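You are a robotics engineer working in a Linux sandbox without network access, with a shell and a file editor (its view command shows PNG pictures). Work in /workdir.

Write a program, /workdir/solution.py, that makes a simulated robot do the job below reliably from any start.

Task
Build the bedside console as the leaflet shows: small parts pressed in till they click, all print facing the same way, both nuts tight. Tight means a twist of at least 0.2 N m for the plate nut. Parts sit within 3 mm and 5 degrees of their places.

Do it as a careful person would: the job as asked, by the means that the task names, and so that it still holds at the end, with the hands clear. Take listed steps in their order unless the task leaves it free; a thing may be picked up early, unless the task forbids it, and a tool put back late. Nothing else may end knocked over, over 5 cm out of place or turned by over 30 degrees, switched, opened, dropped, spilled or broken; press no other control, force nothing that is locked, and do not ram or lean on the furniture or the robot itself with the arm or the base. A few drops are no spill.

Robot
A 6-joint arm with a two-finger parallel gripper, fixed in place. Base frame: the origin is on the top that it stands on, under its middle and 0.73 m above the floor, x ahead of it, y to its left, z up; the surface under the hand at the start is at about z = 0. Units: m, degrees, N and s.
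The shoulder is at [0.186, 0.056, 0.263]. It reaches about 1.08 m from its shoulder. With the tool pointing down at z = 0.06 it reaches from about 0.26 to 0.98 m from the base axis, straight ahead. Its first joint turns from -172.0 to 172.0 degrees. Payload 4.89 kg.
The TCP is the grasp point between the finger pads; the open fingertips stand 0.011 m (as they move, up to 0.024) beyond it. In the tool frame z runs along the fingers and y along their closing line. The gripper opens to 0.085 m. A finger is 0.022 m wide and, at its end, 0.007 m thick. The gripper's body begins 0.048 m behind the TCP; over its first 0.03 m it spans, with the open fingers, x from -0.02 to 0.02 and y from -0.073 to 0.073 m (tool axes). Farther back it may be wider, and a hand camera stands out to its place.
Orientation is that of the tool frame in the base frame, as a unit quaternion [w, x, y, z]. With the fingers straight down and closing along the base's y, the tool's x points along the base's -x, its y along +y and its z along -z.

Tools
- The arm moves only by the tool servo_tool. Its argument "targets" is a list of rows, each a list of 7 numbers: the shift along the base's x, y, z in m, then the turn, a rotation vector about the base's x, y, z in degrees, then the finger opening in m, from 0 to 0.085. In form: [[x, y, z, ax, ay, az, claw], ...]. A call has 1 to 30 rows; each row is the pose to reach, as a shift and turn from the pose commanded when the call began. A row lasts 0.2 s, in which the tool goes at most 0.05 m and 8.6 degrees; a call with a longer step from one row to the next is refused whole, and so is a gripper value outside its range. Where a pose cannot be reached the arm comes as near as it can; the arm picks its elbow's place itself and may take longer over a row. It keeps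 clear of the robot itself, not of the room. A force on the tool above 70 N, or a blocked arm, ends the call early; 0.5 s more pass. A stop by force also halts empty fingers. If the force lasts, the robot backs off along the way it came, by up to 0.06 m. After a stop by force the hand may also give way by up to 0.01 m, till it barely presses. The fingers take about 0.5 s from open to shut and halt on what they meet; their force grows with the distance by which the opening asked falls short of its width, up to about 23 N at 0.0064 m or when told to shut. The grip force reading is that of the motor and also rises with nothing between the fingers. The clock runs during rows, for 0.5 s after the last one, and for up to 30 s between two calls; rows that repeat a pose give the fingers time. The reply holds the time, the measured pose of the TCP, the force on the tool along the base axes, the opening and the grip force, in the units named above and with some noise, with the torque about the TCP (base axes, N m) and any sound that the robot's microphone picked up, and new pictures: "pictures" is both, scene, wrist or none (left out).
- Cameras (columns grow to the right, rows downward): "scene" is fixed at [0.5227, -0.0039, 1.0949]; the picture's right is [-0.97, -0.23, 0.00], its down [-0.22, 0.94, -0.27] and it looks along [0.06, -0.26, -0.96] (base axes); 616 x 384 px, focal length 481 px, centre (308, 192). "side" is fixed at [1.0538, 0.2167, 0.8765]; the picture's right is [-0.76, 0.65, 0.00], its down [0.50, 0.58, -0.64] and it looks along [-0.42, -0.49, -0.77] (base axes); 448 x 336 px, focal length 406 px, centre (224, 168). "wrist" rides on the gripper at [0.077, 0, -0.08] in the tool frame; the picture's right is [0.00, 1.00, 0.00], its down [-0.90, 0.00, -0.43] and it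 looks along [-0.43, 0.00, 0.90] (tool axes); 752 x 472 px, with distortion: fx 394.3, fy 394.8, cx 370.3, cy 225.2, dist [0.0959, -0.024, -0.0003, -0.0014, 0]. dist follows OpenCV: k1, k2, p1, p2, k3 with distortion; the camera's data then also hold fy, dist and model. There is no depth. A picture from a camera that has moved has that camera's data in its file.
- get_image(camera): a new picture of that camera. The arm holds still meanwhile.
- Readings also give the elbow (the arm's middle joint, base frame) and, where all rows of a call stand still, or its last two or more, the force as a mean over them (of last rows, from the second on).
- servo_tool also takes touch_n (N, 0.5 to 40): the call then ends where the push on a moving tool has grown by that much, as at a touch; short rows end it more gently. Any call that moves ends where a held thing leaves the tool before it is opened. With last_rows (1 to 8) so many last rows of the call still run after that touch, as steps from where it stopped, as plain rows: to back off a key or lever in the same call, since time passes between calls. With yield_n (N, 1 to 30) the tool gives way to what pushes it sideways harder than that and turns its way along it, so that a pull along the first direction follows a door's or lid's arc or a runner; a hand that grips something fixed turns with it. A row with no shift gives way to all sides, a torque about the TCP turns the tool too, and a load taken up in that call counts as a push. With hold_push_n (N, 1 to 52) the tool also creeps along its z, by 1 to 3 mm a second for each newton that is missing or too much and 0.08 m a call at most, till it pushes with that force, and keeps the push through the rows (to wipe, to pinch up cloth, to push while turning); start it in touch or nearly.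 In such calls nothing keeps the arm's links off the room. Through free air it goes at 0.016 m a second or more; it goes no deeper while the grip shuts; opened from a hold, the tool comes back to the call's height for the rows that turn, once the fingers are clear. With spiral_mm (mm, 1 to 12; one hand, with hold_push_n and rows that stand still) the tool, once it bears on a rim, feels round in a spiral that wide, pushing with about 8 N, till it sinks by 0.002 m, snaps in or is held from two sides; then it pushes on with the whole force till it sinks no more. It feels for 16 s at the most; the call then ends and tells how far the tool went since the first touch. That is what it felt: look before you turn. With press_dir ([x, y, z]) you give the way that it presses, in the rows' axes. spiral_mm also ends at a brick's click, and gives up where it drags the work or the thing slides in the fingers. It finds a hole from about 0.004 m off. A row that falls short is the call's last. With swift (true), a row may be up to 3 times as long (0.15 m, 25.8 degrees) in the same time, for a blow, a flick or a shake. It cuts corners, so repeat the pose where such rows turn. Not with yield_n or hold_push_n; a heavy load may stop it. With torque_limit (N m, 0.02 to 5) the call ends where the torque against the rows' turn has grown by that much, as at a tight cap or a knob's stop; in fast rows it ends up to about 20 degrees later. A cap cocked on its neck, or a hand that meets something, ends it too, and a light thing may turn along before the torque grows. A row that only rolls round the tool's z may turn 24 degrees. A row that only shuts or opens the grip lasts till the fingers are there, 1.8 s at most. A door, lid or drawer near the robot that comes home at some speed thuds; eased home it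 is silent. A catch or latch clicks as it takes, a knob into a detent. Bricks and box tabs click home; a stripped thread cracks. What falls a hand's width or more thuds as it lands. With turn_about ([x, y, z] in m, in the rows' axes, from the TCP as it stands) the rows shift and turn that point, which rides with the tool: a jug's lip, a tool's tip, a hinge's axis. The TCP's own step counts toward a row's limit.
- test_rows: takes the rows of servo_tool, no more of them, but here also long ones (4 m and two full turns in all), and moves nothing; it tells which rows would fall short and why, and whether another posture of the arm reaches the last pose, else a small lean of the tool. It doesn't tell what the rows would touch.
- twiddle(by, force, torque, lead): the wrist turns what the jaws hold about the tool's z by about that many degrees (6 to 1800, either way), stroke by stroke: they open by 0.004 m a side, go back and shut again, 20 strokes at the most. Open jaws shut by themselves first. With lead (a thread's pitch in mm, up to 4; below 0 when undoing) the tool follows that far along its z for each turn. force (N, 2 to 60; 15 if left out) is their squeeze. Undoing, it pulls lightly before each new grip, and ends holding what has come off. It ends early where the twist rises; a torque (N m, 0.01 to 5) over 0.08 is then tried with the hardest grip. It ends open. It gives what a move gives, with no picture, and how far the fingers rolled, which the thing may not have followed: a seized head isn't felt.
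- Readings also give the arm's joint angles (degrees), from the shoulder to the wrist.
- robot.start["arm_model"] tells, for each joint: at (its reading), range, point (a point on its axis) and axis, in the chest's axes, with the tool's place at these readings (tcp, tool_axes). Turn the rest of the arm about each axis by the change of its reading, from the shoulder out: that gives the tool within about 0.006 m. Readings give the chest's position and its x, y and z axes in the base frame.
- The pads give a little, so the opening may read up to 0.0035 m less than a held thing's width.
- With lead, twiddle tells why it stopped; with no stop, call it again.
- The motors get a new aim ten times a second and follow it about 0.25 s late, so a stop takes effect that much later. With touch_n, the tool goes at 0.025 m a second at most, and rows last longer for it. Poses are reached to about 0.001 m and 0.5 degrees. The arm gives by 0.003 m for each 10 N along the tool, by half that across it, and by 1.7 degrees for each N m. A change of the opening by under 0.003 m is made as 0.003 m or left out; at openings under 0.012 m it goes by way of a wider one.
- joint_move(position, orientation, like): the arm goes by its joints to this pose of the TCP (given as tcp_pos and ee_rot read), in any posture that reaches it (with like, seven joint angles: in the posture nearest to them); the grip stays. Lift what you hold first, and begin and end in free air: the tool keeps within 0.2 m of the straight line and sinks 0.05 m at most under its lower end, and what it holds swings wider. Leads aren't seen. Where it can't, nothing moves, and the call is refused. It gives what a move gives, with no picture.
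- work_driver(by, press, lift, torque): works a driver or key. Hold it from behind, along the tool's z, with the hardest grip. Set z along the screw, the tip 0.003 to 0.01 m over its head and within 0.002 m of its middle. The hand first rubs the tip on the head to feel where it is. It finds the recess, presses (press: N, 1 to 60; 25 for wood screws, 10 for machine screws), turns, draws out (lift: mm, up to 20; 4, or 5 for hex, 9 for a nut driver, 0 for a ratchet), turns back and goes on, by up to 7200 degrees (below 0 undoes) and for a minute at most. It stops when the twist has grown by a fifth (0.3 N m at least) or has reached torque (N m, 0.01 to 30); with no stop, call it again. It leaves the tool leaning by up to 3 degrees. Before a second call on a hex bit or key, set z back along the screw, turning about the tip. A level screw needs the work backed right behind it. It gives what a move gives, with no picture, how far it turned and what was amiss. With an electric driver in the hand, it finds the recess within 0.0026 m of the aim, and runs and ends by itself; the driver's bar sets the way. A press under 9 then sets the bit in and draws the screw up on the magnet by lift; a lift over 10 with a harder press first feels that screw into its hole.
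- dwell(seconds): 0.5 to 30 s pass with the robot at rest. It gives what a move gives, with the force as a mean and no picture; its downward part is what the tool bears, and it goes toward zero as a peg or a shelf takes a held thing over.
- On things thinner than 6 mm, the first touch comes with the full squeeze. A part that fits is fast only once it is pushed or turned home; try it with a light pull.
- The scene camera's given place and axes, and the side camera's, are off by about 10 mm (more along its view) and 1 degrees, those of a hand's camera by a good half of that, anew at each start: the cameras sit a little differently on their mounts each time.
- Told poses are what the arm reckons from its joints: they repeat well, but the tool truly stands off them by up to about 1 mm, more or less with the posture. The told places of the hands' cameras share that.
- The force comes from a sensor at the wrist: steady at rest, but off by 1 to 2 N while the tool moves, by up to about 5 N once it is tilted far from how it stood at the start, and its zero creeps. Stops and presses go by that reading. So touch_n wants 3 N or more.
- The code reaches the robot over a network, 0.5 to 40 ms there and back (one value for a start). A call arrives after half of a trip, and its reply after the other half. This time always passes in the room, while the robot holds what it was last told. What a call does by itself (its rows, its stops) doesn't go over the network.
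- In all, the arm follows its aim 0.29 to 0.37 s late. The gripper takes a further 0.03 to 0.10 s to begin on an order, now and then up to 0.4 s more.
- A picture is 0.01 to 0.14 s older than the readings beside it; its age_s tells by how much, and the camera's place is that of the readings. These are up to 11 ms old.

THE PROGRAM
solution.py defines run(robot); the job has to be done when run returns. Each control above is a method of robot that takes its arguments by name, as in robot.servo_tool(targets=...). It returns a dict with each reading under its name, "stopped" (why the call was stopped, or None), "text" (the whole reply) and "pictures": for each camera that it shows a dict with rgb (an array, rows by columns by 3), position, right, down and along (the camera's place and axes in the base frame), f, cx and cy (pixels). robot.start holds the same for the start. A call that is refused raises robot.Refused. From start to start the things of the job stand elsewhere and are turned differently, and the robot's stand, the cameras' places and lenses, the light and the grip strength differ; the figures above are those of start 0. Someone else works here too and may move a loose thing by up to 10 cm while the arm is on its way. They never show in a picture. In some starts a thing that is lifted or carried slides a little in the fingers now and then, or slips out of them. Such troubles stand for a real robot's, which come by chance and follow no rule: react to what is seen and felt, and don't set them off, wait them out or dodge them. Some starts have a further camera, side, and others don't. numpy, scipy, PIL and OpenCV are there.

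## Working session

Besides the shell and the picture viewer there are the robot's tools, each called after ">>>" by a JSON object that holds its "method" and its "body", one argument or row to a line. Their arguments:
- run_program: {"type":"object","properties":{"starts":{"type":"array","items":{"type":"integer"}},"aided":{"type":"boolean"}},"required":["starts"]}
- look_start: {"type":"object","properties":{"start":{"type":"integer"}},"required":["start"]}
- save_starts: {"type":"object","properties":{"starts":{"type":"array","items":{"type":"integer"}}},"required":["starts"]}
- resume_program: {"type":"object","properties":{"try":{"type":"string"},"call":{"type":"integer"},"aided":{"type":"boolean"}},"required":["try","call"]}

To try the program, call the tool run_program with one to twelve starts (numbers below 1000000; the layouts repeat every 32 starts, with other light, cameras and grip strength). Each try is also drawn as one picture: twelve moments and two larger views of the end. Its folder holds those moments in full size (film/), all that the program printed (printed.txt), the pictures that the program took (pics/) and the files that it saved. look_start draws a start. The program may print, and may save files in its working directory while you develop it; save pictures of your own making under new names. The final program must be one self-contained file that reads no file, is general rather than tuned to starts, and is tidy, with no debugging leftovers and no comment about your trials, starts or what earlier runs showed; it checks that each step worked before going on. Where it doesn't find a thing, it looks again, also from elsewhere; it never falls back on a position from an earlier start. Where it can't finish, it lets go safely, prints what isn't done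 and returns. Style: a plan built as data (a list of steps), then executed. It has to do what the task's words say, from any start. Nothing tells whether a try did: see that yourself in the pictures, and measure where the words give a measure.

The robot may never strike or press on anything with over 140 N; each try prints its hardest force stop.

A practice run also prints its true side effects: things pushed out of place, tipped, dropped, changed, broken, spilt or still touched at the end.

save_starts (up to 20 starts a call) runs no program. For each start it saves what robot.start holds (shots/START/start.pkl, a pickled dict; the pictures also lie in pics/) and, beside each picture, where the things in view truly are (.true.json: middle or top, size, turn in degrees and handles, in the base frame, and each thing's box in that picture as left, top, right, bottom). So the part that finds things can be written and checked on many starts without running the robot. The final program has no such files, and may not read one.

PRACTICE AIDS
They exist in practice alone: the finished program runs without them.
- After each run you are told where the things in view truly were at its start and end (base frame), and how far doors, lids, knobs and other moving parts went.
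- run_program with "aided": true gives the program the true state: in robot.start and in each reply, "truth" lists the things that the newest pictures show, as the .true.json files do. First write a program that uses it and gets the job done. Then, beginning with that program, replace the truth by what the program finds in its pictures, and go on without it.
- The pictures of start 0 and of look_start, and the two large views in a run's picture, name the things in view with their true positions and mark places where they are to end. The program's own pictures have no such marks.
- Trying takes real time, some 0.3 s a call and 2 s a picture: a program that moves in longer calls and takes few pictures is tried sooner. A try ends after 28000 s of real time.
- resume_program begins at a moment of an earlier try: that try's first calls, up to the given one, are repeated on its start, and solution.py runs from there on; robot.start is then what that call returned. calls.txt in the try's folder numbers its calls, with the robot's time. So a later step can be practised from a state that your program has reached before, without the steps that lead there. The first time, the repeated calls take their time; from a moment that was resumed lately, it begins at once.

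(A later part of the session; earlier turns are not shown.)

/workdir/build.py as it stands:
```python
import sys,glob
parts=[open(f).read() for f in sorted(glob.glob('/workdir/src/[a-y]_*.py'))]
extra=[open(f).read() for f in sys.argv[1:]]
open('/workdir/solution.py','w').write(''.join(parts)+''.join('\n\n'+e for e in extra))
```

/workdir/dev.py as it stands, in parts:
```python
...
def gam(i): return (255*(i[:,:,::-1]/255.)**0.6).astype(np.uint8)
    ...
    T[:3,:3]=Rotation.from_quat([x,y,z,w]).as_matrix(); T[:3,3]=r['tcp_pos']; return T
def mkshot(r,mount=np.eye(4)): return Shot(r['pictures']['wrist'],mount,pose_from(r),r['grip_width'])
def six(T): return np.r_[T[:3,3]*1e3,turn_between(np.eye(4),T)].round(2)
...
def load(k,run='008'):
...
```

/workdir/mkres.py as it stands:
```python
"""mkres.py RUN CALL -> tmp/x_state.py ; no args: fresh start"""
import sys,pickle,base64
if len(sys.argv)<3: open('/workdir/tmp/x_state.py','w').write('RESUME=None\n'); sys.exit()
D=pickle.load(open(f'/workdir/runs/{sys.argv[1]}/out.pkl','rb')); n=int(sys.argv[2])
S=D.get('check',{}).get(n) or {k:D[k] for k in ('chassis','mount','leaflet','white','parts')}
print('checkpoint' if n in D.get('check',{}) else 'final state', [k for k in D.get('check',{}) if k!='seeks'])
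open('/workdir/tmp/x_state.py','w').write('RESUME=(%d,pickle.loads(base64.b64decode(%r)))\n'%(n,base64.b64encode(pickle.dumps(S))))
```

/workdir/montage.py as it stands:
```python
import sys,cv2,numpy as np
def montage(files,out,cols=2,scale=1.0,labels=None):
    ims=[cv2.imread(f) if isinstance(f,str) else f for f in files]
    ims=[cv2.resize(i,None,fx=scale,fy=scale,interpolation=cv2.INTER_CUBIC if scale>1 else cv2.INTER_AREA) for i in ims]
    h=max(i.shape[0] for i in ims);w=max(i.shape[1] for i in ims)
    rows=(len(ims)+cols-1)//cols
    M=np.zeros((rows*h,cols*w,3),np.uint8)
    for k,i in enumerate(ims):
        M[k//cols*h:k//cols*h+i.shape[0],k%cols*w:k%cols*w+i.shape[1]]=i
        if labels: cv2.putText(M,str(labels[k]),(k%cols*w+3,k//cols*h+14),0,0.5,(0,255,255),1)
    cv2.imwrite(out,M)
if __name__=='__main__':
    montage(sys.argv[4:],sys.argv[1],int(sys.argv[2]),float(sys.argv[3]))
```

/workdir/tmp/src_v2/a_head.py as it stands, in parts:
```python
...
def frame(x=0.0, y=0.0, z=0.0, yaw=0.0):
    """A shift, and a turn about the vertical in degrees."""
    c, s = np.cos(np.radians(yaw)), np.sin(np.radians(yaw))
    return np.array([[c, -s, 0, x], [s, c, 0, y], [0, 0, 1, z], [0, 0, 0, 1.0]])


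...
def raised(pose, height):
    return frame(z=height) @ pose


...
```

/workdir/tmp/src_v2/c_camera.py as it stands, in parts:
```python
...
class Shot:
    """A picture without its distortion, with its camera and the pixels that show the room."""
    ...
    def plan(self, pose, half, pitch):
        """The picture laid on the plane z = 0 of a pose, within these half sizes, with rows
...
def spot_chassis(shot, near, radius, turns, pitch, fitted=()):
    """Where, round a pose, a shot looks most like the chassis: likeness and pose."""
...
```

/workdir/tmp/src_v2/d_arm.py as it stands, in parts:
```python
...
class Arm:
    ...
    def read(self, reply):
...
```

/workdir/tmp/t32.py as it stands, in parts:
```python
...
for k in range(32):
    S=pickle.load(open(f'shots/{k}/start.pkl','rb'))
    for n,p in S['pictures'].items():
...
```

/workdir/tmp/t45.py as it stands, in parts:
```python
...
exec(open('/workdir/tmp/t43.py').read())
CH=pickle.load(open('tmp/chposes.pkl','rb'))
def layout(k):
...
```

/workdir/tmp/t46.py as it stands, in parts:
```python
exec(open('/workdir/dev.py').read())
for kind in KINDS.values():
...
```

View /workdir/tmp/m1.png

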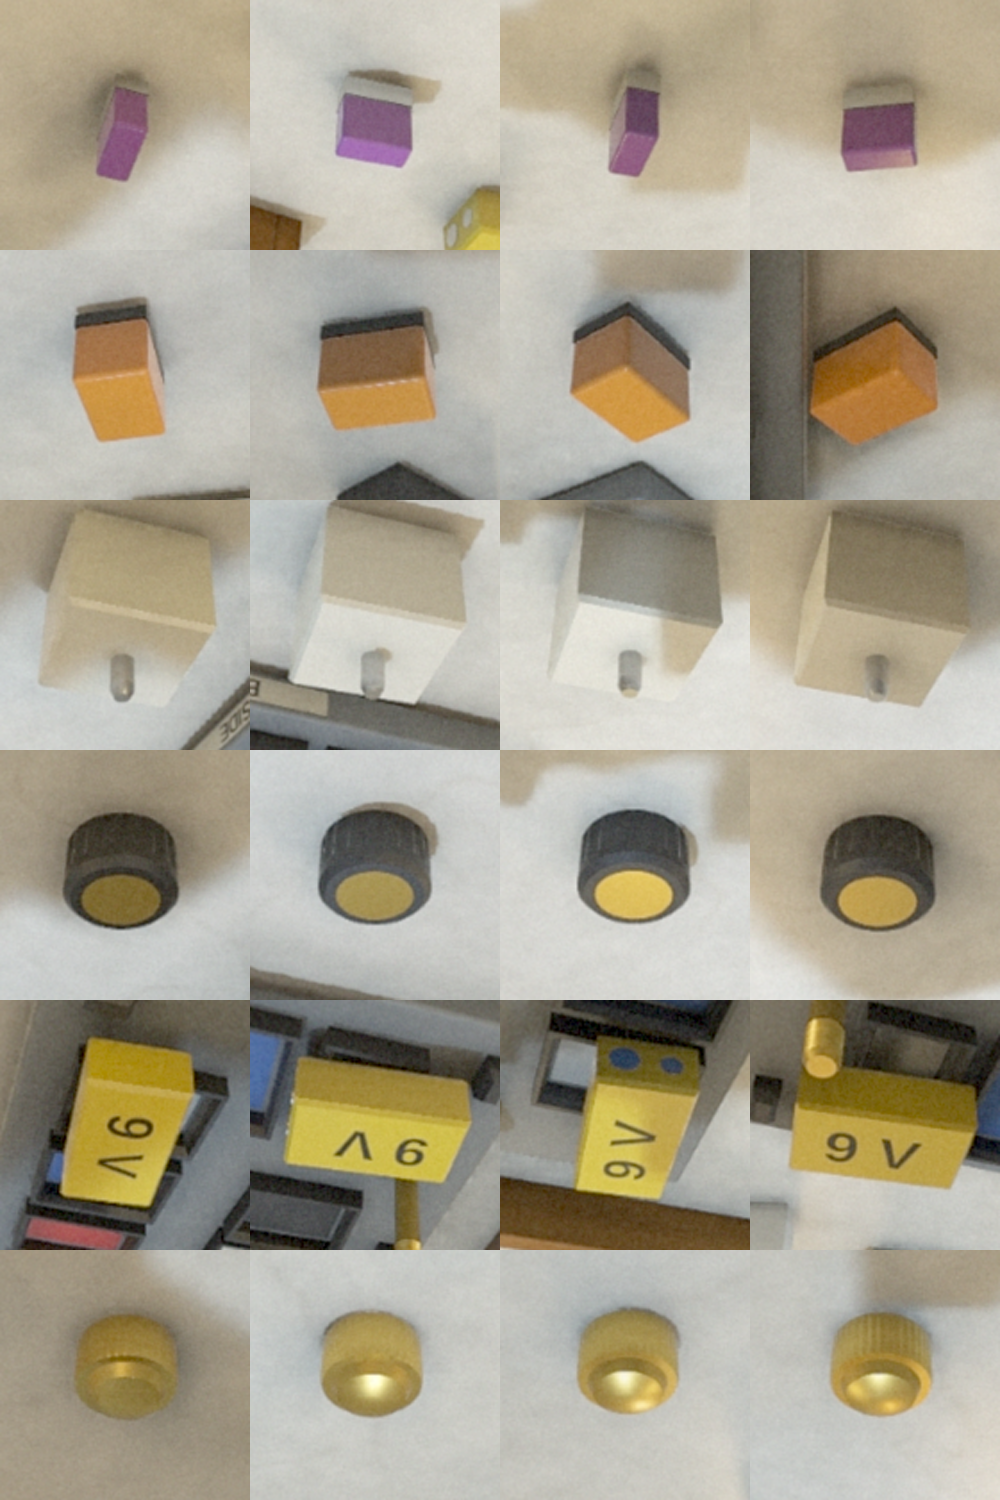

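View /workdir/tmp/m2.png

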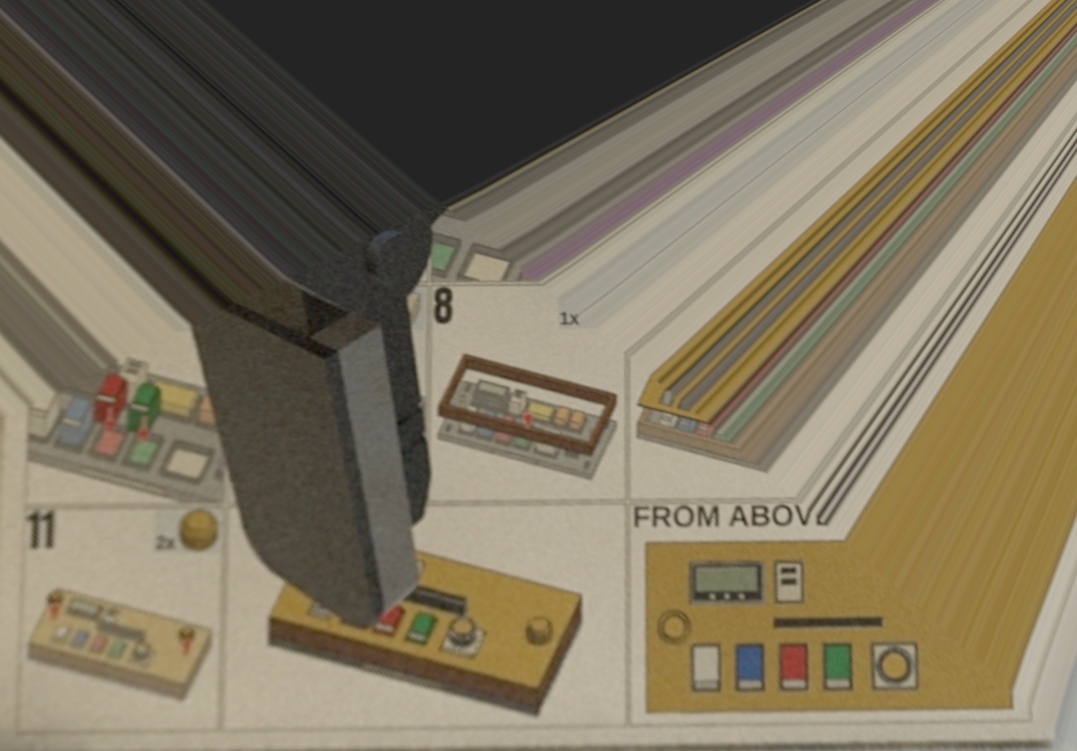

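```bash
cd /workdir && cat > tmp/t49.py <<'E'
exec(open('/workdir/dev.py').read())
CH=pickle.load(open('tmp/chposes.pkl','rb')); ims=[]
for k in range(32):
    S=pickle.load(open(f'shots/{k}/start.pkl','rb')); x,y,a=CH[k]; best=None
    for name,p in S['pictures'].items():
        if name=='wrist': continue
        s=Shot(p); l,pose=spot_chassis(s,frame(x,y,0,np.degrees(a)),0.04,range(-4,5,2),0.003)
        if best is None or l>best[0]: best=l,s,pose
    im,_=best[1].plan(raised(best[2],0.018),(0.16,0.08),0.001); im=gam(im[::-1]).copy(); cv2.putText(im,'%d %.2f'%(k,best[0]),(2,12),0,0.45,(0,0,255),1); ims.append(im)
cv2.imwrite('tmp/m1.png',np.vstack([np.hstack(ims[i:i+4]) for i in range(0,32,4)]))
E
python3 tmp/t49.py
```

```text
(no output)
```

View /workdir/tmp/m1.png

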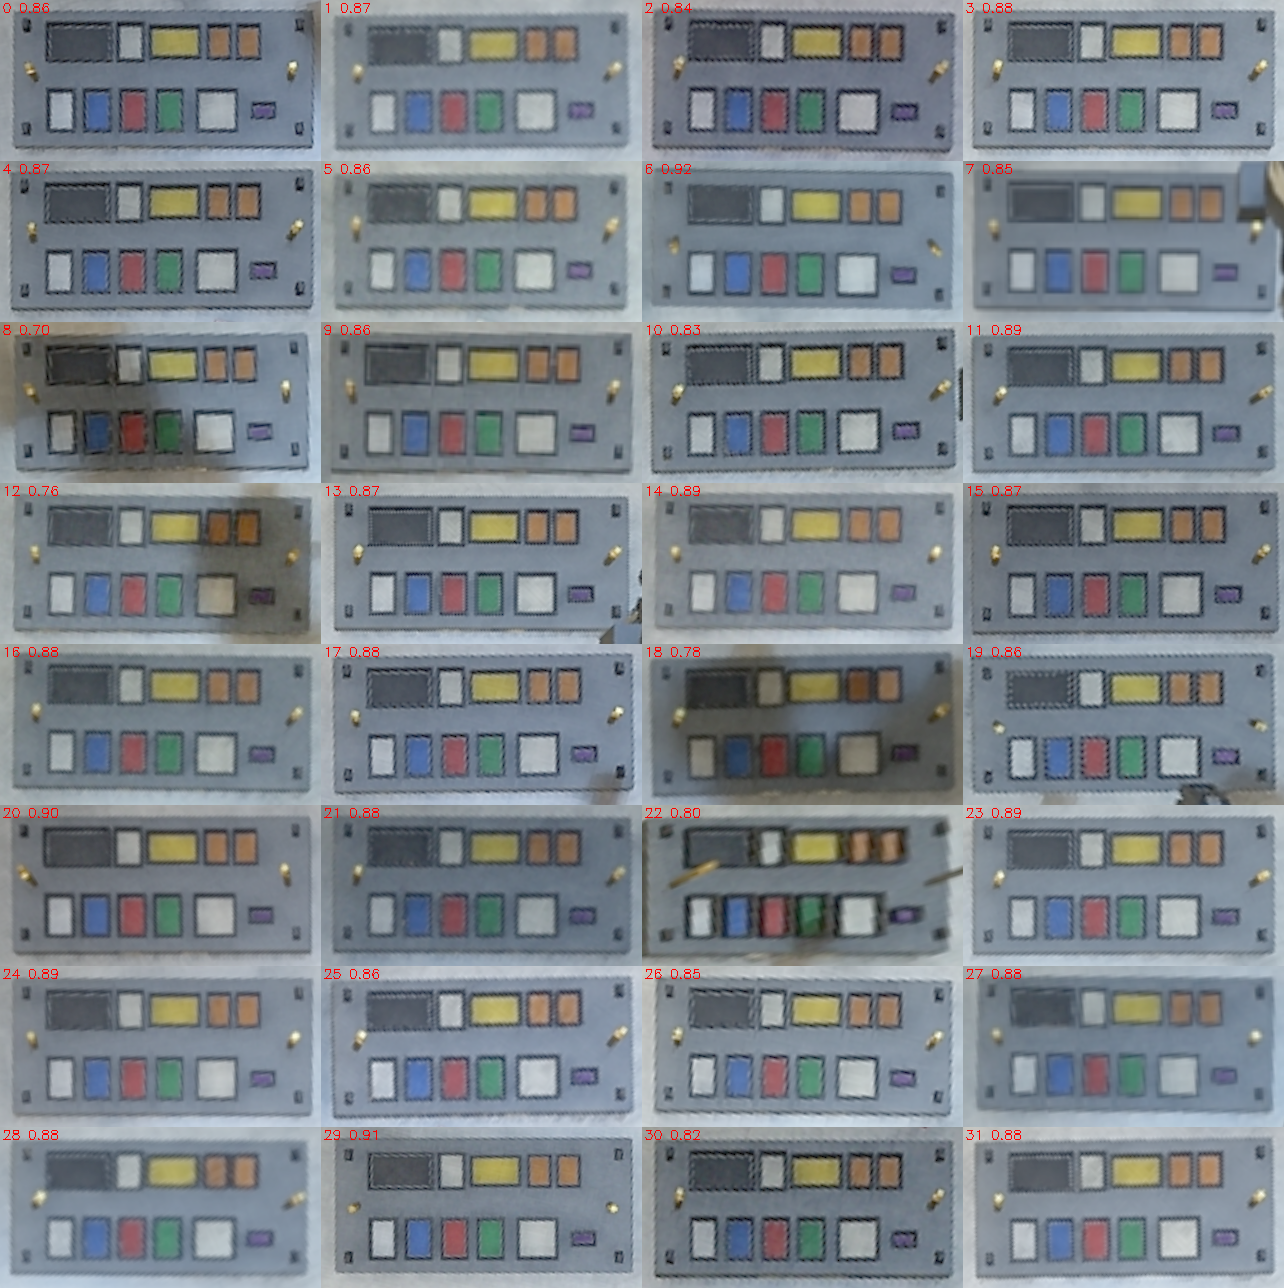

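```bash
cd /workdir && python3 mkres.py; python3 build.py tmp/x_dev.py tmp/x_state.py
```

```text
(no output)
```

>>> {"method": "run_program", "body": {
  "starts": [32,33,35,36,38,39,41,43],
  "aided": true
}}

```text
start 32: the program ran to its end; ended at 1133 s after 604 calls; force stops 0; side effects: none; picture: runs/031_start32/film.png
truly, at the start (base frame, m): teak surround middle [0.869, -0.359, 0.013], turned -90.0 degrees; face plate middle [0.338, -0.335, 0.012], turned -90.0 degrees; block battery middle [0.974, -0.419, 0.009], turned -74.0 degrees; relay middle [0.451, -0.442, 0.012], turned -49.0 degrees; relay middle [0.578, -0.427, 0.012], turned 91.0 degrees; fuse middle [0.892, -0.162, 0.012], turned -121.0 degrees; clock module middle [0.691, -0.455, 0.018], turned -42.0 degrees; charging module middle [0.577, -0.473, 0.018], turned -7.0 degrees; dimmer module middle [0.38, -0.118, 0.022], turned 133.0 degrees; white switch middle [0.59, -0.209, 0.019], turned -146.0 degrees; blue switch middle [0.538, -0.141, 0.019], turned 63.0 degrees; red switch middle [0.459, -0.083, 0.019], turned -126.0 degrees; green switch middle [0.816, -0.147, 0.019], turned 47.0 degrees; dimmer cap middle [0.444, -0.153, 0.009], turned 151.0 degrees; plate nut middle [0.278, -0.102, 0.01], turned 81.0 degrees; plate nut middle [0.21, -0.449, 0.01], turned -39.0 degrees
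truly, at the end (base frame, m): teak surround middle [0.601, -0.329, 0.029], turned 0.0 degrees; face plate middle [0.601, -0.329, 0.054], turned 180.0 degrees; block battery middle [0.589, -0.364, 0.025], turned -180.0 degrees; relay middle [0.545, -0.364, 0.028], turned 0.0 degrees; relay middle [0.516, -0.364, 0.028], turned -179.0 degrees; fuse middle [0.501, -0.296, 0.027], turned -180.0 degrees; clock module middle [0.684, -0.364, 0.034], turned -180.0 degrees; charging module middle [0.633, -0.364, 0.034], turned -180.0 degrees; dimmer module middle [0.547, -0.296, 0.038], turned 90.0 degrees; white switch middle [0.702, -0.296, 0.035], turned 180.0 degrees; blue switch middle [0.666, -0.296, 0.035], turned -180.0 degrees; red switch middle [0.63, -0.296, 0.035], turned -180.0 degrees; green switch middle [0.594, -0.296, 0.035], turned -180.0 degrees; dimmer cap middle [0.547, -0.296, 0.059], turned 157.0 degrees; plate nut middle [0.474, -0.329, 0.055], turned -23.0 degrees; plate nut middle [0.728, -0.329, 0.055], turned -179.0 degrees
clock module: things are not where they were
plate nut: stopped in row 17: the held thing left the tool; the commanded pose is now the measured one
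DONE
calls 604 1132.7 1156

start 33: the program ran to its end; ended at 1067 s after 540 calls; force stops 0; side effects: none; picture: runs/031_start33/film.png
truly, at the start (base frame, m): teak surround middle [0.862, -0.354, 0.013], turned -89.0 degrees; face plate middle [0.357, -0.361, 0.012], turned -87.0 degrees; block battery middle [0.99, -0.305, 0.009], turned -75.0 degrees; relay middle [0.562, -0.477, 0.012], turned -148.0 degrees; relay middle [0.478, -0.437, 0.012], turned -83.0 degrees; fuse middle [0.99, -0.378, 0.012], turned 69.0 degrees; clock module middle [0.728, -0.471, 0.018], turned 114.0 degrees; charging module middle [0.622, -0.448, 0.018], turned 74.0 degrees; dimmer module middle [0.478, -0.196, 0.022], turned -61.0 degrees; white switch middle [0.753, -0.036, 0.019], turned 32.0 degrees; blue switch middle [0.743, -0.198, 0.019], turned 5.0 degrees; red switch middle [0.601, -0.19, 0.019], turned -65.0 degrees; green switch middle [0.701, -0.146, 0.019], turned 75.0 degrees; dimmer cap middle [0.435, -0.04, 0.009], turned 95.0 degrees; plate nut middle [0.127, -0.3, 0.01], turned -114.0 degrees; plate nut middle [0.226, -0.525, 0.01], turned -69.0 degrees
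truly, at the end (base frame, m): teak surround middle [0.601, -0.33, 0.029], turned 0.0 degrees; face plate middle [0.6, -0.329, 0.054], turned 180.0 degrees; block battery middle [0.589, -0.364, 0.025], turned -179.0 degrees; relay middle [0.544, -0.364, 0.028], turned -179.0 degrees; relay middle [0.516, -0.365, 0.028], turned 1.0 degrees; fuse middle [0.5, -0.297, 0.028], turned 0.0 degrees; clock module middle [0.684, -0.364, 0.034], turned -180.0 degrees; charging module middle [0.632, -0.364, 0.034], turned -179.0 degrees; dimmer module middle [0.547, -0.297, 0.038], turned -90.0 degrees; white switch middle [0.701, -0.296, 0.035], turned -180.0 degrees; blue switch middle [0.665, -0.296, 0.035], turned -180.0 degrees; red switch middle [0.629, -0.296, 0.035], turned -179.0 degrees; green switch middle [0.593, -0.296, 0.035], turned -179.0 degrees; dimmer cap middle [0.547, -0.297, 0.059], turned 94.0 degrees; plate nut middle [0.727, -0.329, 0.055], turned 101.0 degrees; plate nut middle [0.473, -0.33, 0.055], turned -166.0 degrees
DONE
calls 540 1067.0 1041

start 35: the program ran to its end; ended at 1009 s after 524 calls; force stops 0; side effects: none; picture: runs/031_start35/film.png
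truly, at the start (base frame, m): teak surround middle [0.891, -0.349, 0.013], turned -82.0 degrees; face plate middle [0.3, -0.286, 0.012], turned -91.0 degrees; block battery middle [0.68, -0.045, 0.009], turned 35.0 degrees; relay middle [0.551, -0.214, 0.012], turned 102.0 degrees; relay middle [0.443, -0.455, 0.012], turned 163.0 degrees; fuse middle [0.763, -0.175, 0.012], turned -108.0 degrees; clock module middle [0.7, -0.492, 0.018], turned -166.0 degrees; charging module middle [0.546, -0.44, 0.018], turned 167.0 degrees; dimmer module middle [0.471, -0.08, 0.022], turned -47.0 degrees; white switch middle [0.578, -0.075, 0.019], turned 130.0 degrees; blue switch middle [1.032, -0.375, 0.019], turned -38.0 degrees; red switch middle [0.682, -0.162, 0.019], turned 96.0 degrees; green switch middle [0.697, -0.216, 0.019], turned 110.0 degrees; dimmer cap middle [0.469, -0.157, 0.009], turned 44.0 degrees; plate nut middle [0.203, -0.479, 0.01], turned -152.0 degrees; plate nut middle [0.183, -0.546, 0.01], turned 143.0 degrees
truly, at the end (base frame, m): teak surround middle [0.601, -0.328, 0.029], turned 0.0 degrees; face plate middle [0.601, -0.328, 0.054], turned -180.0 degrees; block battery middle [0.589, -0.363, 0.025], turned -179.0 degrees; relay middle [0.516, -0.363, 0.028], turned 0.0 degrees; relay middle [0.545, -0.363, 0.028], turned -180.0 degrees; fuse middle [0.501, -0.295, 0.027], turned -180.0 degrees; clock module middle [0.684, -0.363, 0.034], turned -180.0 degrees; charging module middle [0.633, -0.363, 0.034], turned -180.0 degrees; dimmer module middle [0.547, -0.295, 0.038], turned -90.0 degrees; white switch middle [0.702, -0.296, 0.035], turned -179.0 degrees; blue switch middle [0.665, -0.295, 0.035], turned -180.0 degrees; red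 switch middle [0.63, -0.295, 0.035], turned 180.0 degrees; green switch middle [0.594, -0.296, 0.035], turned -179.0 degrees; dimmer cap middle [0.547, -0.295, 0.059], turned 43.0 degrees; plate nut middle [0.728, -0.328, 0.055], turned 71.0 degrees; plate nut middle [0.474, -0.328, 0.055], turned 36.0 degrees
DONE
calls 524 1009.4 1020

start 36: the program ran to its end; ended at 999 s after 552 calls; force stops 0; side effects: none; picture: runs/031_start36/film.png
truly, at the start (base frame, m): teak surround middle [0.882, -0.355, 0.013], turned -87.0 degrees; face plate middle [0.324, -0.343, 0.012], turned -95.0 degrees; block battery middle [0.838, -0.081, 0.009], turned -148.0 degrees; relay middle [0.522, -0.45, 0.012], turned -47.0 degrees; relay middle [0.536, -0.235, 0.012], turned -101.0 degrees; fuse middle [0.983, -0.253, 0.012], turned 96.0 degrees; clock module middle [0.74, -0.445, 0.018], turned -158.0 degrees; charging module middle [0.587, -0.487, 0.018], turned -140.0 degrees; dimmer module middle [0.57, -0.115, 0.022], turned -38.0 degrees; white switch middle [0.641, -0.213, 0.019], turned 162.0 degrees; blue switch middle [0.465, -0.173, 0.019], turned -175.0 degrees; red switch middle [0.465, -0.067, 0.019], turned -120.0 degrees; green switch middle [0.75, -0.208, 0.019], turned 75.0 degrees; dimmer cap middle [0.645, -0.139, 0.009], turned -6.0 degrees; plate nut middle [0.462, -0.469, 0.01], turned 98.0 degrees; plate nut middle [0.174, -0.313, 0.01], turned -22.0 degrees
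truly, at the end (base frame, m): teak surround middle [0.601, -0.33, 0.029], turned 0.0 degrees; face plate middle [0.601, -0.33, 0.054], turned 180.0 degrees; block battery middle [0.588, -0.364, 0.025], turned 180.0 degrees; relay middle [0.515, -0.364, 0.028], turned 0.0 degrees; relay middle [0.544, -0.364, 0.028], turned -179.0 degrees; fuse middle [0.501, -0.296, 0.027], turned 0.0 degrees; clock module middle [0.683, -0.365, 0.034], turned -180.0 degrees; charging module middle [0.632, -0.365, 0.034], turned -180.0 degrees; dimmer module middle [0.547, -0.296, 0.038], turned -90.0 degrees; white switch middle [0.702, -0.297, 0.035], turned -180.0 degrees; blue switch middle [0.665, -0.297, 0.035], turned -180.0 degrees; red switch middle [0.629, -0.297, 0.035], turned -180.0 degrees; green switch middle [0.594, -0.296, 0.035], turned -180.0 degrees; dimmer cap middle [0.547, -0.296, 0.059], turned -20.0 degrees; plate nut middle [0.727, -0.33, 0.055], turned 131.0 degrees; plate nut middle [0.473, -0.329, 0.055], turned 60.0 degrees
relay: the fingers did not close on it as they should
DONE
calls 552 998.6 966

start 38: the program ran to its end; ended at 949 s after 510 calls; force stops 0; side effects: none; picture: runs/031_start38/film.png
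truly, at the start (base frame, m): teak surround middle [0.696, -0.308, 0.013], turned -85.0 degrees; face plate middle [0.201, -0.215, 0.012], turned -91.0 degrees; block battery middle [0.843, -0.337, 0.009], turned -108.0 degrees; relay middle [0.48, -0.432, 0.012], turned -37.0 degrees; relay middle [0.27, -0.401, 0.012], turned 168.0 degrees; fuse middle [0.841, -0.104, 0.012], turned 119.0 degrees; clock module middle [0.558, -0.433, 0.018], turned 30.0 degrees; charging module middle [0.339, -0.393, 0.018], turned 100.0 degrees; dimmer module middle [0.485, -0.163, 0.022], turned -93.0 degrees; white switch middle [0.482, -0.021, 0.019], turned 14.0 degrees; blue switch middle [0.679, -0.028, 0.019], turned -90.0 degrees; red switch middle [0.537, -0.072, 0.019], turned 111.0 degrees; green switch middle [0.836, -0.186, 0.019], turned 129.0 degrees; plate nut middle [0.14, -0.402, 0.01], turned -162.0 degrees; plate nut middle [0.087, -0.535, 0.01], turned 73.0 degrees
truly, at the end (base frame, m): teak surround middle [0.462, -0.284, 0.029], turned -178.0 degrees; face plate middle [0.448, -0.276, 0.068], turned 180.0 degrees; block battery middle [0.451, -0.319, 0.025], turned -178.0 degrees; relay middle [0.407, -0.32, 0.028], turned 3.0 degrees; relay middle [0.378, -0.322, 0.028], turned -177.0 degrees; fuse middle [0.36, -0.254, 0.027], turned 2.0 degrees; clock module middle [0.546, -0.315, 0.034], turned -177.0 degrees; charging module middle [0.495, -0.317, 0.034], turned -178.0 degrees; dimmer module middle [0.406, -0.252, 0.038], turned -177.0 degrees; white switch middle [0.561, -0.246, 0.035], turned -177.0 degrees; blue switch middle [0.525, -0.248, 0.035], turned -178.0 degrees; red switch middle [0.489, -0.249, 0.035], turned -178.0 degrees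; green switch middle [0.453, -0.251, 0.035], turned -177.0 degrees; dimmer cap middle [0.383, 0.004, 0.009], turned -54.0 degrees; plate nut middle [0.14, -0.402, 0.01], turned -162.0 degrees; plate nut middle [0.087, -0.535, 0.01], turned 73.0 degrees
teak surround: stopped in row 5: the held thing left the tool; the commanded pose is now the measured one
face plate: stopped in row 11: the held thing left the tool; the commanded pose is now the measured one
face plate: it does not lie on its seat
face plate: the console was not found again
face plate: the console was not found again
face plate: the console was not found again
face plate: the console was not found again
face plate: the console was not found again
face plate: the console was not found again
face plate: the console was not found again
face plate: the console was not found again
face plate: the console was not found again
face plate: the console was not found again
mounted: w.carry_out(step,part)
                         ~~~~~~~~~~~^^^^^^^^^^^
  File "solution.py", line 2159, in g
    r=f(*a,**k)
  File "solution.py", line 2060, in carry_out
    raise Failure(f"the {part.kind.name} could not be mounted")
<run_path>.Failure: the face plate could not be mounted

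calls 510 949.4 831

start 39: the program ran to its end; ended at 1019 s after 520 calls; force stops 0; side effects: none; picture: runs/031_start39/film.png
truly, at the start (base frame, m): teak surround middle [0.829, -0.296, 0.013], turned 94.0 degrees; face plate middle [0.264, -0.301, 0.012], turned -88.0 degrees; block battery middle [0.943, -0.305, 0.009], turned 106.0 degrees; relay middle [0.547, -0.439, 0.012], turned -57.0 degrees; relay middle [0.493, -0.384, 0.012], turned -137.0 degrees; fuse middle [0.753, -0.056, 0.012], turned 107.0 degrees; clock module middle [0.699, -0.388, 0.018], turned -169.0 degrees; charging module middle [0.706, -0.449, 0.018], turned -94.0 degrees; dimmer module middle [0.595, -0.145, 0.022], turned -120.0 degrees; white switch middle [0.671, -0.126, 0.019], turned -170.0 degrees; blue switch middle [0.544, -0.033, 0.019], turned -99.0 degrees; red switch middle [0.473, -0.051, 0.019], turned 8.0 degrees; green switch middle [0.629, -0.03, 0.019], turned 108.0 degrees; dimmer cap middle [0.413, -0.157, 0.009], turned -54.0 degrees; plate nut middle [0.193, -0.514, 0.01], turned -151.0 degrees; plate nut middle [0.4, -0.024, 0.01], turned -168.0 degrees
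truly, at the end (base frame, m): teak surround middle [0.55, -0.279, 0.029], turned 0.0 degrees; face plate middle [0.549, -0.28, 0.054], turned 180.0 degrees; block battery middle [0.538, -0.314, 0.025], turned 180.0 degrees; relay middle [0.494, -0.314, 0.028], turned 0.0 degrees; relay middle [0.465, -0.314, 0.028], turned -180.0 degrees; fuse middle [0.451, -0.246, 0.027], turned 0.0 degrees; clock module middle [0.633, -0.315, 0.034], turned 180.0 degrees; charging module middle [0.582, -0.315, 0.034], turned -180.0 degrees; dimmer module middle [0.497, -0.246, 0.038], turned 180.0 degrees; white switch middle [0.652, -0.247, 0.035], turned 180.0 degrees; blue switch middle [0.616, -0.247, 0.035], turned 180.0 degrees; red switch middle [0.58, -0.247, 0.035], turned -180.0 degrees; green switch middle [0.544, -0.246, 0.035], turned 180.0 degrees; dimmer cap middle [0.497, -0.246, 0.059], turned -46.0 degrees; plate nut middle [0.677, -0.28, 0.055], turned 64.0 degrees; plate nut middle [0.423, -0.279, 0.055], turned 82.0 degrees
DONE
calls 520 1019.1 1023

start 41: the program ran to its end; ended at 1094 s after 592 calls; force stops 0; side effects: none; picture: runs/031_start41/film.png
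truly, at the start (base frame, m): teak surround middle [0.794, -0.237, 0.013], turned 94.0 degrees; face plate middle [0.271, -0.201, 0.012], turned -92.0 degrees; block battery middle [0.968, -0.393, 0.009], turned 56.0 degrees; relay middle [0.401, -0.386, 0.012], turned 156.0 degrees; relay middle [0.246, -0.417, 0.012], turned 98.0 degrees; fuse middle [0.916, -0.246, 0.012], turned -107.0 degrees; clock module middle [0.621, -0.371, 0.018], turned 101.0 degrees; charging module middle [0.573, -0.083, 0.018], turned -14.0 degrees; dimmer module middle [0.502, -0.091, 0.022], turned -174.0 degrees; white switch middle [0.342, 0.02, 0.019], turned 79.0 degrees; blue switch middle [0.623, -0.076, 0.019], turned 152.0 degrees; red switch middle [0.459, -0.011, 0.019], turned -101.0 degrees; green switch middle [0.699, 0.043, 0.019], turned 170.0 degrees; dimmer cap middle [0.403, -0.107, 0.009], turned 59.0 degrees; plate nut middle [0.284, -0.468, 0.01], turned -134.0 degrees; plate nut middle [0.108, -0.309, 0.01], turned -170.0 degrees
truly, at the end (base frame, m): teak surround middle [0.549, -0.229, 0.029], turned 0.0 degrees; face plate middle [0.55, -0.229, 0.054], turned 180.0 degrees; block battery middle [0.537, -0.264, 0.025], turned 180.0 degrees; relay middle [0.493, -0.264, 0.028], turned -180.0 degrees; relay middle [0.464, -0.264, 0.028], turned -180.0 degrees; fuse middle [0.449, -0.196, 0.028], turned 180.0 degrees; clock module middle [0.632, -0.265, 0.034], turned 179.0 degrees; charging module middle [0.581, -0.264, 0.034], turned 180.0 degrees; dimmer module middle [0.495, -0.196, 0.038], turned 180.0 degrees; white switch middle [0.65, -0.197, 0.035], turned 180.0 degrees; blue switch middle [0.614, -0.197, 0.035], turned -180.0 degrees; red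 switch middle [0.578, -0.196, 0.035], turned -180.0 degrees; green switch middle [0.542, -0.196, 0.035], turned -180.0 degrees; dimmer cap middle [0.495, -0.196, 0.059], turned 53.0 degrees; plate nut middle [0.676, -0.23, 0.055], turned 120.0 degrees; plate nut middle [0.422, -0.228, 0.055], turned -136.0 degrees
relay: the fingers did not close on it as they should
plate nut: stopped in row 4: the held thing left the tool; the commanded pose is now the measured one
DONE
calls 592 1093.8 1106

start 43: the program ran to its end; ended at 965 s after 510 calls; force stops 0; side effects: none; picture: runs/031_start43/film.png
truly, at the start (base frame, m): teak surround middle [0.977, -0.342, 0.013], turned -96.0 degrees; face plate middle [0.438, -0.335, 0.012], turned -90.0 degrees; block battery middle [0.868, -0.007, 0.009], turned -40.0 degrees; relay middle [0.826, -0.495, 0.012], turned -143.0 degrees; relay middle [0.551, -0.449, 0.012], turned -85.0 degrees; fuse middle [1.002, -0.138, 0.012], turned 84.0 degrees; clock module middle [0.752, -0.465, 0.018], turned 135.0 degrees; charging module middle [0.597, -0.492, 0.018], turned -102.0 degrees; dimmer module middle [0.72, -0.129, 0.022], turned -36.0 degrees; white switch middle [0.614, -0.198, 0.019], turned 29.0 degrees; blue switch middle [0.736, -0.019, 0.019], turned -18.0 degrees; red switch middle [0.6, -0.028, 0.019], turned -6.0 degrees; green switch middle [0.549, -0.138, 0.019], turned 149.0 degrees; dimmer cap middle [0.821, -0.205, 0.009], turned 49.0 degrees; plate nut middle [0.252, -0.466, 0.01], turned 90.0 degrees; plate nut middle [0.311, -0.308, 0.01], turned 144.0 degrees
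truly, at the end (base frame, m): teak surround middle [0.701, -0.329, 0.029], turned 0.0 degrees; face plate middle [0.701, -0.329, 0.054], turned -180.0 degrees; block battery middle [0.689, -0.364, 0.025], turned -180.0 degrees; relay middle [0.645, -0.364, 0.028], turned -180.0 degrees; relay middle [0.616, -0.364, 0.028], turned 0.0 degrees; fuse middle [0.601, -0.296, 0.027], turned 0.0 degrees; clock module middle [0.784, -0.364, 0.034], turned 180.0 degrees; charging module middle [0.733, -0.364, 0.034], turned -180.0 degrees; dimmer module middle [0.647, -0.296, 0.038], turned -90.0 degrees; white switch middle [0.802, -0.296, 0.035], turned -180.0 degrees; blue switch middle [0.765, -0.296, 0.035], turned -180.0 degrees; red switch middle [0.73, -0.296, 0.035], turned -180.0 degrees; green switch middle [0.694, -0.296, 0.035], turned -179.0 degrees; dimmer cap middle [0.647, -0.296, 0.059], turned 54.0 degrees; plate nut middle [0.828, -0.329, 0.055], turned -48.0 degrees; plate nut middle [0.574, -0.329, 0.055], turned -111.0 degrees
DONE
calls 510 965.3 941
```

```bash
cd /workdir && python3 tmp/brief.py 031 | grep -v "not found again" | cut -c1-700 | head -40; awk '/== teak/,0' runs/031_start38/log.txt | cut -c1-170 | head -48
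```

```text
--- 031_start32  | explored 105.0 28 lost [] /fuse 84 /block102 g27 /relay130 /relay147 /clock166 rev #170 0.92 [('chargin', 0.09)] ([1.0, 0.8, -1.7], -0.3, 'tilt', 0, 0) | failed grasp #170 slant 0 w 0.032 askew 0.0 shut [] r 0.78
    >> clock module: things are not where they were | seek #193 charging module True [(0.75, 59, 0), (0.75, 59, 0), (0.61, 35, 180)] ([0.5, 0.2, -1.7], -0.5, 'tilt', 0, 0) at [75.1, 130.4, 0.0] /charg210 /white227 /blue 248 /red s269 /green286 /dimme307 /teak 327 L0.76 /face 351 L0.77 /dimme378 /plate396
    >> plate nut: stopped in row 17: the held thing left the tool | seek #431 plate nut True [(0.68, 36, 0), (0.65, 34, 0), (0.6, 19, 177)] ([0.5, 0.5, -1.7], -0.2, 'tilt', 0, 0) at [74.1, 109.0, 0.0] lv0.8 T0.36 L0.65 /plate514 g18 lv1.0 T0.3 L0.66
    >> DONE
    >> calls 604 1132.7 1156
--- 031_start33  | explored 96.3 26 lost [] /fuse 78 g27 /block108 g18 /relay137 /relay159 /clock176 /charg191 /white211 /blue 229 /red s248 /green267 /dimme287 /teak 303 L0.83 /face 327 L0.79 /dimme352 /plate371 g9 lv0.8 T0.32 L0.65 /plate456 lv0.7 T0.32 L0.68
    >> DONE
    >> calls 540 1067.0 1041
--- 031_start35  | explored 108.0 29 lost [] /fuse 87 /block107 /relay125 /relay141 /clock161 /charg182 /white201 /blue 224 g36 /red s260 /green278 /dimme294 /teak 309 L0.78 /face 334 L0.8 /dimme356 /plate374 lv1.3 T0.33 L0.72 /plate453 lv0.8 T0.35 L0.71
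    >> DONE
    >> calls 524 1009.4 1020
--- 031_start36  | explored 103.5 28 lost [] /fuse 84 g9 /block113 /relay128 /relay151 | failed grasp #160 slant 0 w 0.028 askew 0.0 shut [0.0] r 0.65
    >> relay: the fingers did not close on it as they should | seek #185 relay True [(0.75, 48, 0), (0.75, 47, 0), (0.52, 25, 3)] ([0.9, -0.4, -0.3], 0.5, 'tilt', 0, 0) at [77.8, 164.5, 0.0] /clock205 /charg222 /white238 /blue 259 /red s279 /green302 /dimme321 /teak 342 L0.76 /face 365 L0.73 /dimme388 /plate407 lv0.2 T0.34 L0.6 /plate479 lv0.3 T0.36 L0.61
    >> DONE
    >> calls 552 998.6 966
--- 031_start38  | explored 98.0 24 lost [] /fuse 73 /block90 /relay110 /relay126 /clock141 /charg158 /white173 /blue 193 con 0.48 221 /red s210 /green230 /dimme246 /teak 261
    >> teak surround: stopped in row 5: the held thing left the tool | seek #284 teak surround True [(0.89, 110, 0), (0.89, 110, 0), (0.89, 110, 0)] ([-0.2, 0.4, -0.9], -0.5, 'tilt', 0, 0) at [-251.2, 26.7, 0.0] L0.82 /face 312 | slid False g45
    >> face plate: stopped in row 11: the held thing left the tool | seek #336 face plate True [(0.86, 65, 0), (0.86, 63, 0), (0.86, 62, 0)] ([-0.3, -0.5, -0.9], 0.2, 'tilt', 0, 0) at [211.9, 49.0, 0.0] | lies False 0.31 [-1.0, -1.1, 2.6, -1.7, 0.2, -0.2] ([1.6, -3.7, -14.9], -0.0, 'tilt', 0, 8)
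    >> face plate: it does not lie on its seat con 0.39 1408 con 0.07 1333 con 0.07 1333 con 0.36 1416 con 0.12 1305 con 0.12 1305
    >> mounted: w.carry_out(step,part) | ~~~~~~~~~~~^^^^^^^^^^^ | File "solution.py", line 2159, in g | r=f(*a,**k) | File "solution.py", line 2060, in carry_out | raise Failure(f"the {part.kind.name} could not be mounted") | <run_path>.Failure: the face plate could not be mounted | 
    >> calls 510 949.4 831
--- 031_start39  | explored 111.0 26 lost [] /fuse 80 /block97 g9 /relay127 /relay143 /clock166 /charg188 /white208 /blue 225 /red s243 /green262 /dimme279 /teak 300 L0.83 /face 328 L0.81 /dimme351 /plate367 lv0.9 T0.35 L0.73 /plate436 lv0.6 T0.34 L0.69
    >> DONE
    >> calls 520 1019.1 1023
--- 031_start41  | explored 102.9 25 lost [] /fuse 77 /block100 g18 /relay128 /relay144 | failed grasp #154 slant 0 w 0.028 askew 0.0 shut [0.0] r 0.46
    >> relay: the fingers did not close on it as they should | seek #179 relay True [(0.72, 46, 2), (0.72, 46, 2), (0.47, 22, 88)] ([1.1, 1.4, -0.4], 0.0, 'tilt', 0, 0) at [354.9, 144.8, 0.0] /clock195 /charg213 /white229 g9 /blue 263 /red s278 /green295 /dimme314 /teak 329 L0.76 /face 353 L0.75 /dimme377 /plate395 con 0.49 277 lv0.3 T0.34 L0.63 /plate470 g18
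    >> plate nut: stopped in row 4: the held thing left the tool | seek #521 plate nut True [(0.67, 36, 0), (0.61, 30, 0), (0.66, 22, 179)] ([0.7, 0.6, -0.4], 0.4, 'tilt', 0, 0) at [338.2, 98.6, 0.0] lv0.2 T0.39 L0.59
    >> DONE
    >> calls 592 1093.8 1106
--- 031_start43  | explored 92.7 25 lost [] /fuse 75 g9 /block107 /relay128 /relay144 /clock160 /charg177 /white193 /blue 210 /red s235 /green254 /dimme270 /teak 289 L0.79 /face 321 L0.8 /dimme344 /plate360 lv0.1 T0.33 L0.68 /plate434 lv-0.0 T0.37 L0.69
    >> DONE
    >> calls 510 965.3 941
== teak surround 261 490.9
  review #265 0.76 [] ([-0.1, 0.5, -0.9], -0.6, 'tilt', 0, 0)
  grasp #268 True slant 0 w 0.0095 0.01 grip N 27.6
   #270 [] t 504.7 z 0.118 F [-0.1, 0.0, 0.2] Tz -0.03 w 0.0 stopped in row 5: the held thing left the tool
>> teak surround: stopped in row 5: the held thing left the tool; the commanded pose is now the measured one
  search #273 ['teak surround']
  seek #284 teak surround True [(0.89, 110, 0), (0.89, 110, 0), (0.89, 110, 0)] ([-0.2, 0.4, -0.9], -0.5, 'tilt', 0, 0) at [-251.2, 26.7, 0.0]
  review #288 0.73 [] ([-0.8, 0.4, -0.9], -0.6, 'tilt', 0, 0)
  grasp #291 True slant 0 w 0.0095 0.01 grip N 27.8
  console 0.65 347 [ 1.5 -0.5 -0.2]
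   #299 [5] t 556.4 z 0.0565 F [0.4, -0.6, 1.7] Tz -0.06 w 0.01 stopped in row 15: touch
  sunk to 2.9
   #300 [8, 2] t 573.7 z 0.0553 F [9.1, -6.6, 4.9] Tz -0.62 w 0.0103 went: [-0.0005, 0.0013, -0.0011]
  release [ 2.7 -1.3  2. ] Tz -0.6
  lies True 0.82 [1.3, -1.2, -0.0, 0.2, -0.0, -0.0] ([1.6, -0.7, -0.9], -0.0, 'tilt', 0, 0)
== face plate 312 591.3
  slid False
  review #316 0.8 [] ([-1.1, 0.2, -0.9], 0.4, 'tilt', 0, 0)
  grasp #320 True slant 45 w 0.008 0.0079 grip N 27.3
   #322 [] t 608.1 z 0.1153 F [1.4, -2.0, 2.1] Tz 0.08 w 0.0 stopped in row 11: the held thing left the tool
>> face plate: stopped in row 11: the held thing left the tool; the commanded pose is now the measured one
  search #325 ['face plate']
  seek #336 face plate True [(0.86, 65, 0), (0.86, 63, 0), (0.86, 62, 0)] ([-0.3, -0.5, -0.9], 0.2, 'tilt', 0, 0) at [211.9, 49.0, 0.0]
  review #340 0.82 [] ([-0.7, -0.4, -0.9], 0.2, 'tilt', 0, 0)
  grasp #343 True slant 0 w 0.008 0.0079 grip N 27.9
  console 0.0 0 [0. 0. 0.]
   #349 [5] t 657.5 z 0.0876 F [0.2, -0.3, -1.9] Tz -0.03 w 0.0079 stopped in row 6: touch
  sunk to 13.9
   #350 [8, 2] t 674.7 z 0.0869 F [-1.4, -2.1, 6.6] Tz 0.21 w 0.0079 went: [-0.0017, 0.0019, -0.0009]
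  release [ 1.2 -2.7 13.2] Tz -0.05
  lies False 0.31 [-1.0, -1.1, 2.6, -1.7, 0.2, -0.2] ([1.6, -3.7, -14.9], -0.0, 'tilt', 0, 8)
>> face plate: it does not lie on its seat
  search #361 ['face plate']
  console 0.39 1408 [-0.3 -1.1 -0.5]
  console 0.07 1333 [-160.4  -81.   -20.1]
  console 0.07 1333 [-160.4  -81.   -20.1]
  console 0.36 1416 [ 1.4 -0.8 -0.7]
  console 0.12 1305 [ 95.2 146.2  16. ]
  console 0.12 1305 [ 87.2 153.5  16.7]
>> face plate: the console was not found again
  search #375 ['face plate']
  console 0.38 1398 [-0.2 -0.9 -0.6]
  console 0.08 1334 [-161.1  -81.6  -20.1]
  console 0.08 1352 [-156.4  -84.1  -18.2]
  console 0.37 1407 [ 1.3 -0.7 -0.6]
  console 0.12 1309 [ 95.1 145.6  16.3]
  console 0.12 1304 [ 86.9 153.3  16.6]
>> face plate: the console was not found again
```

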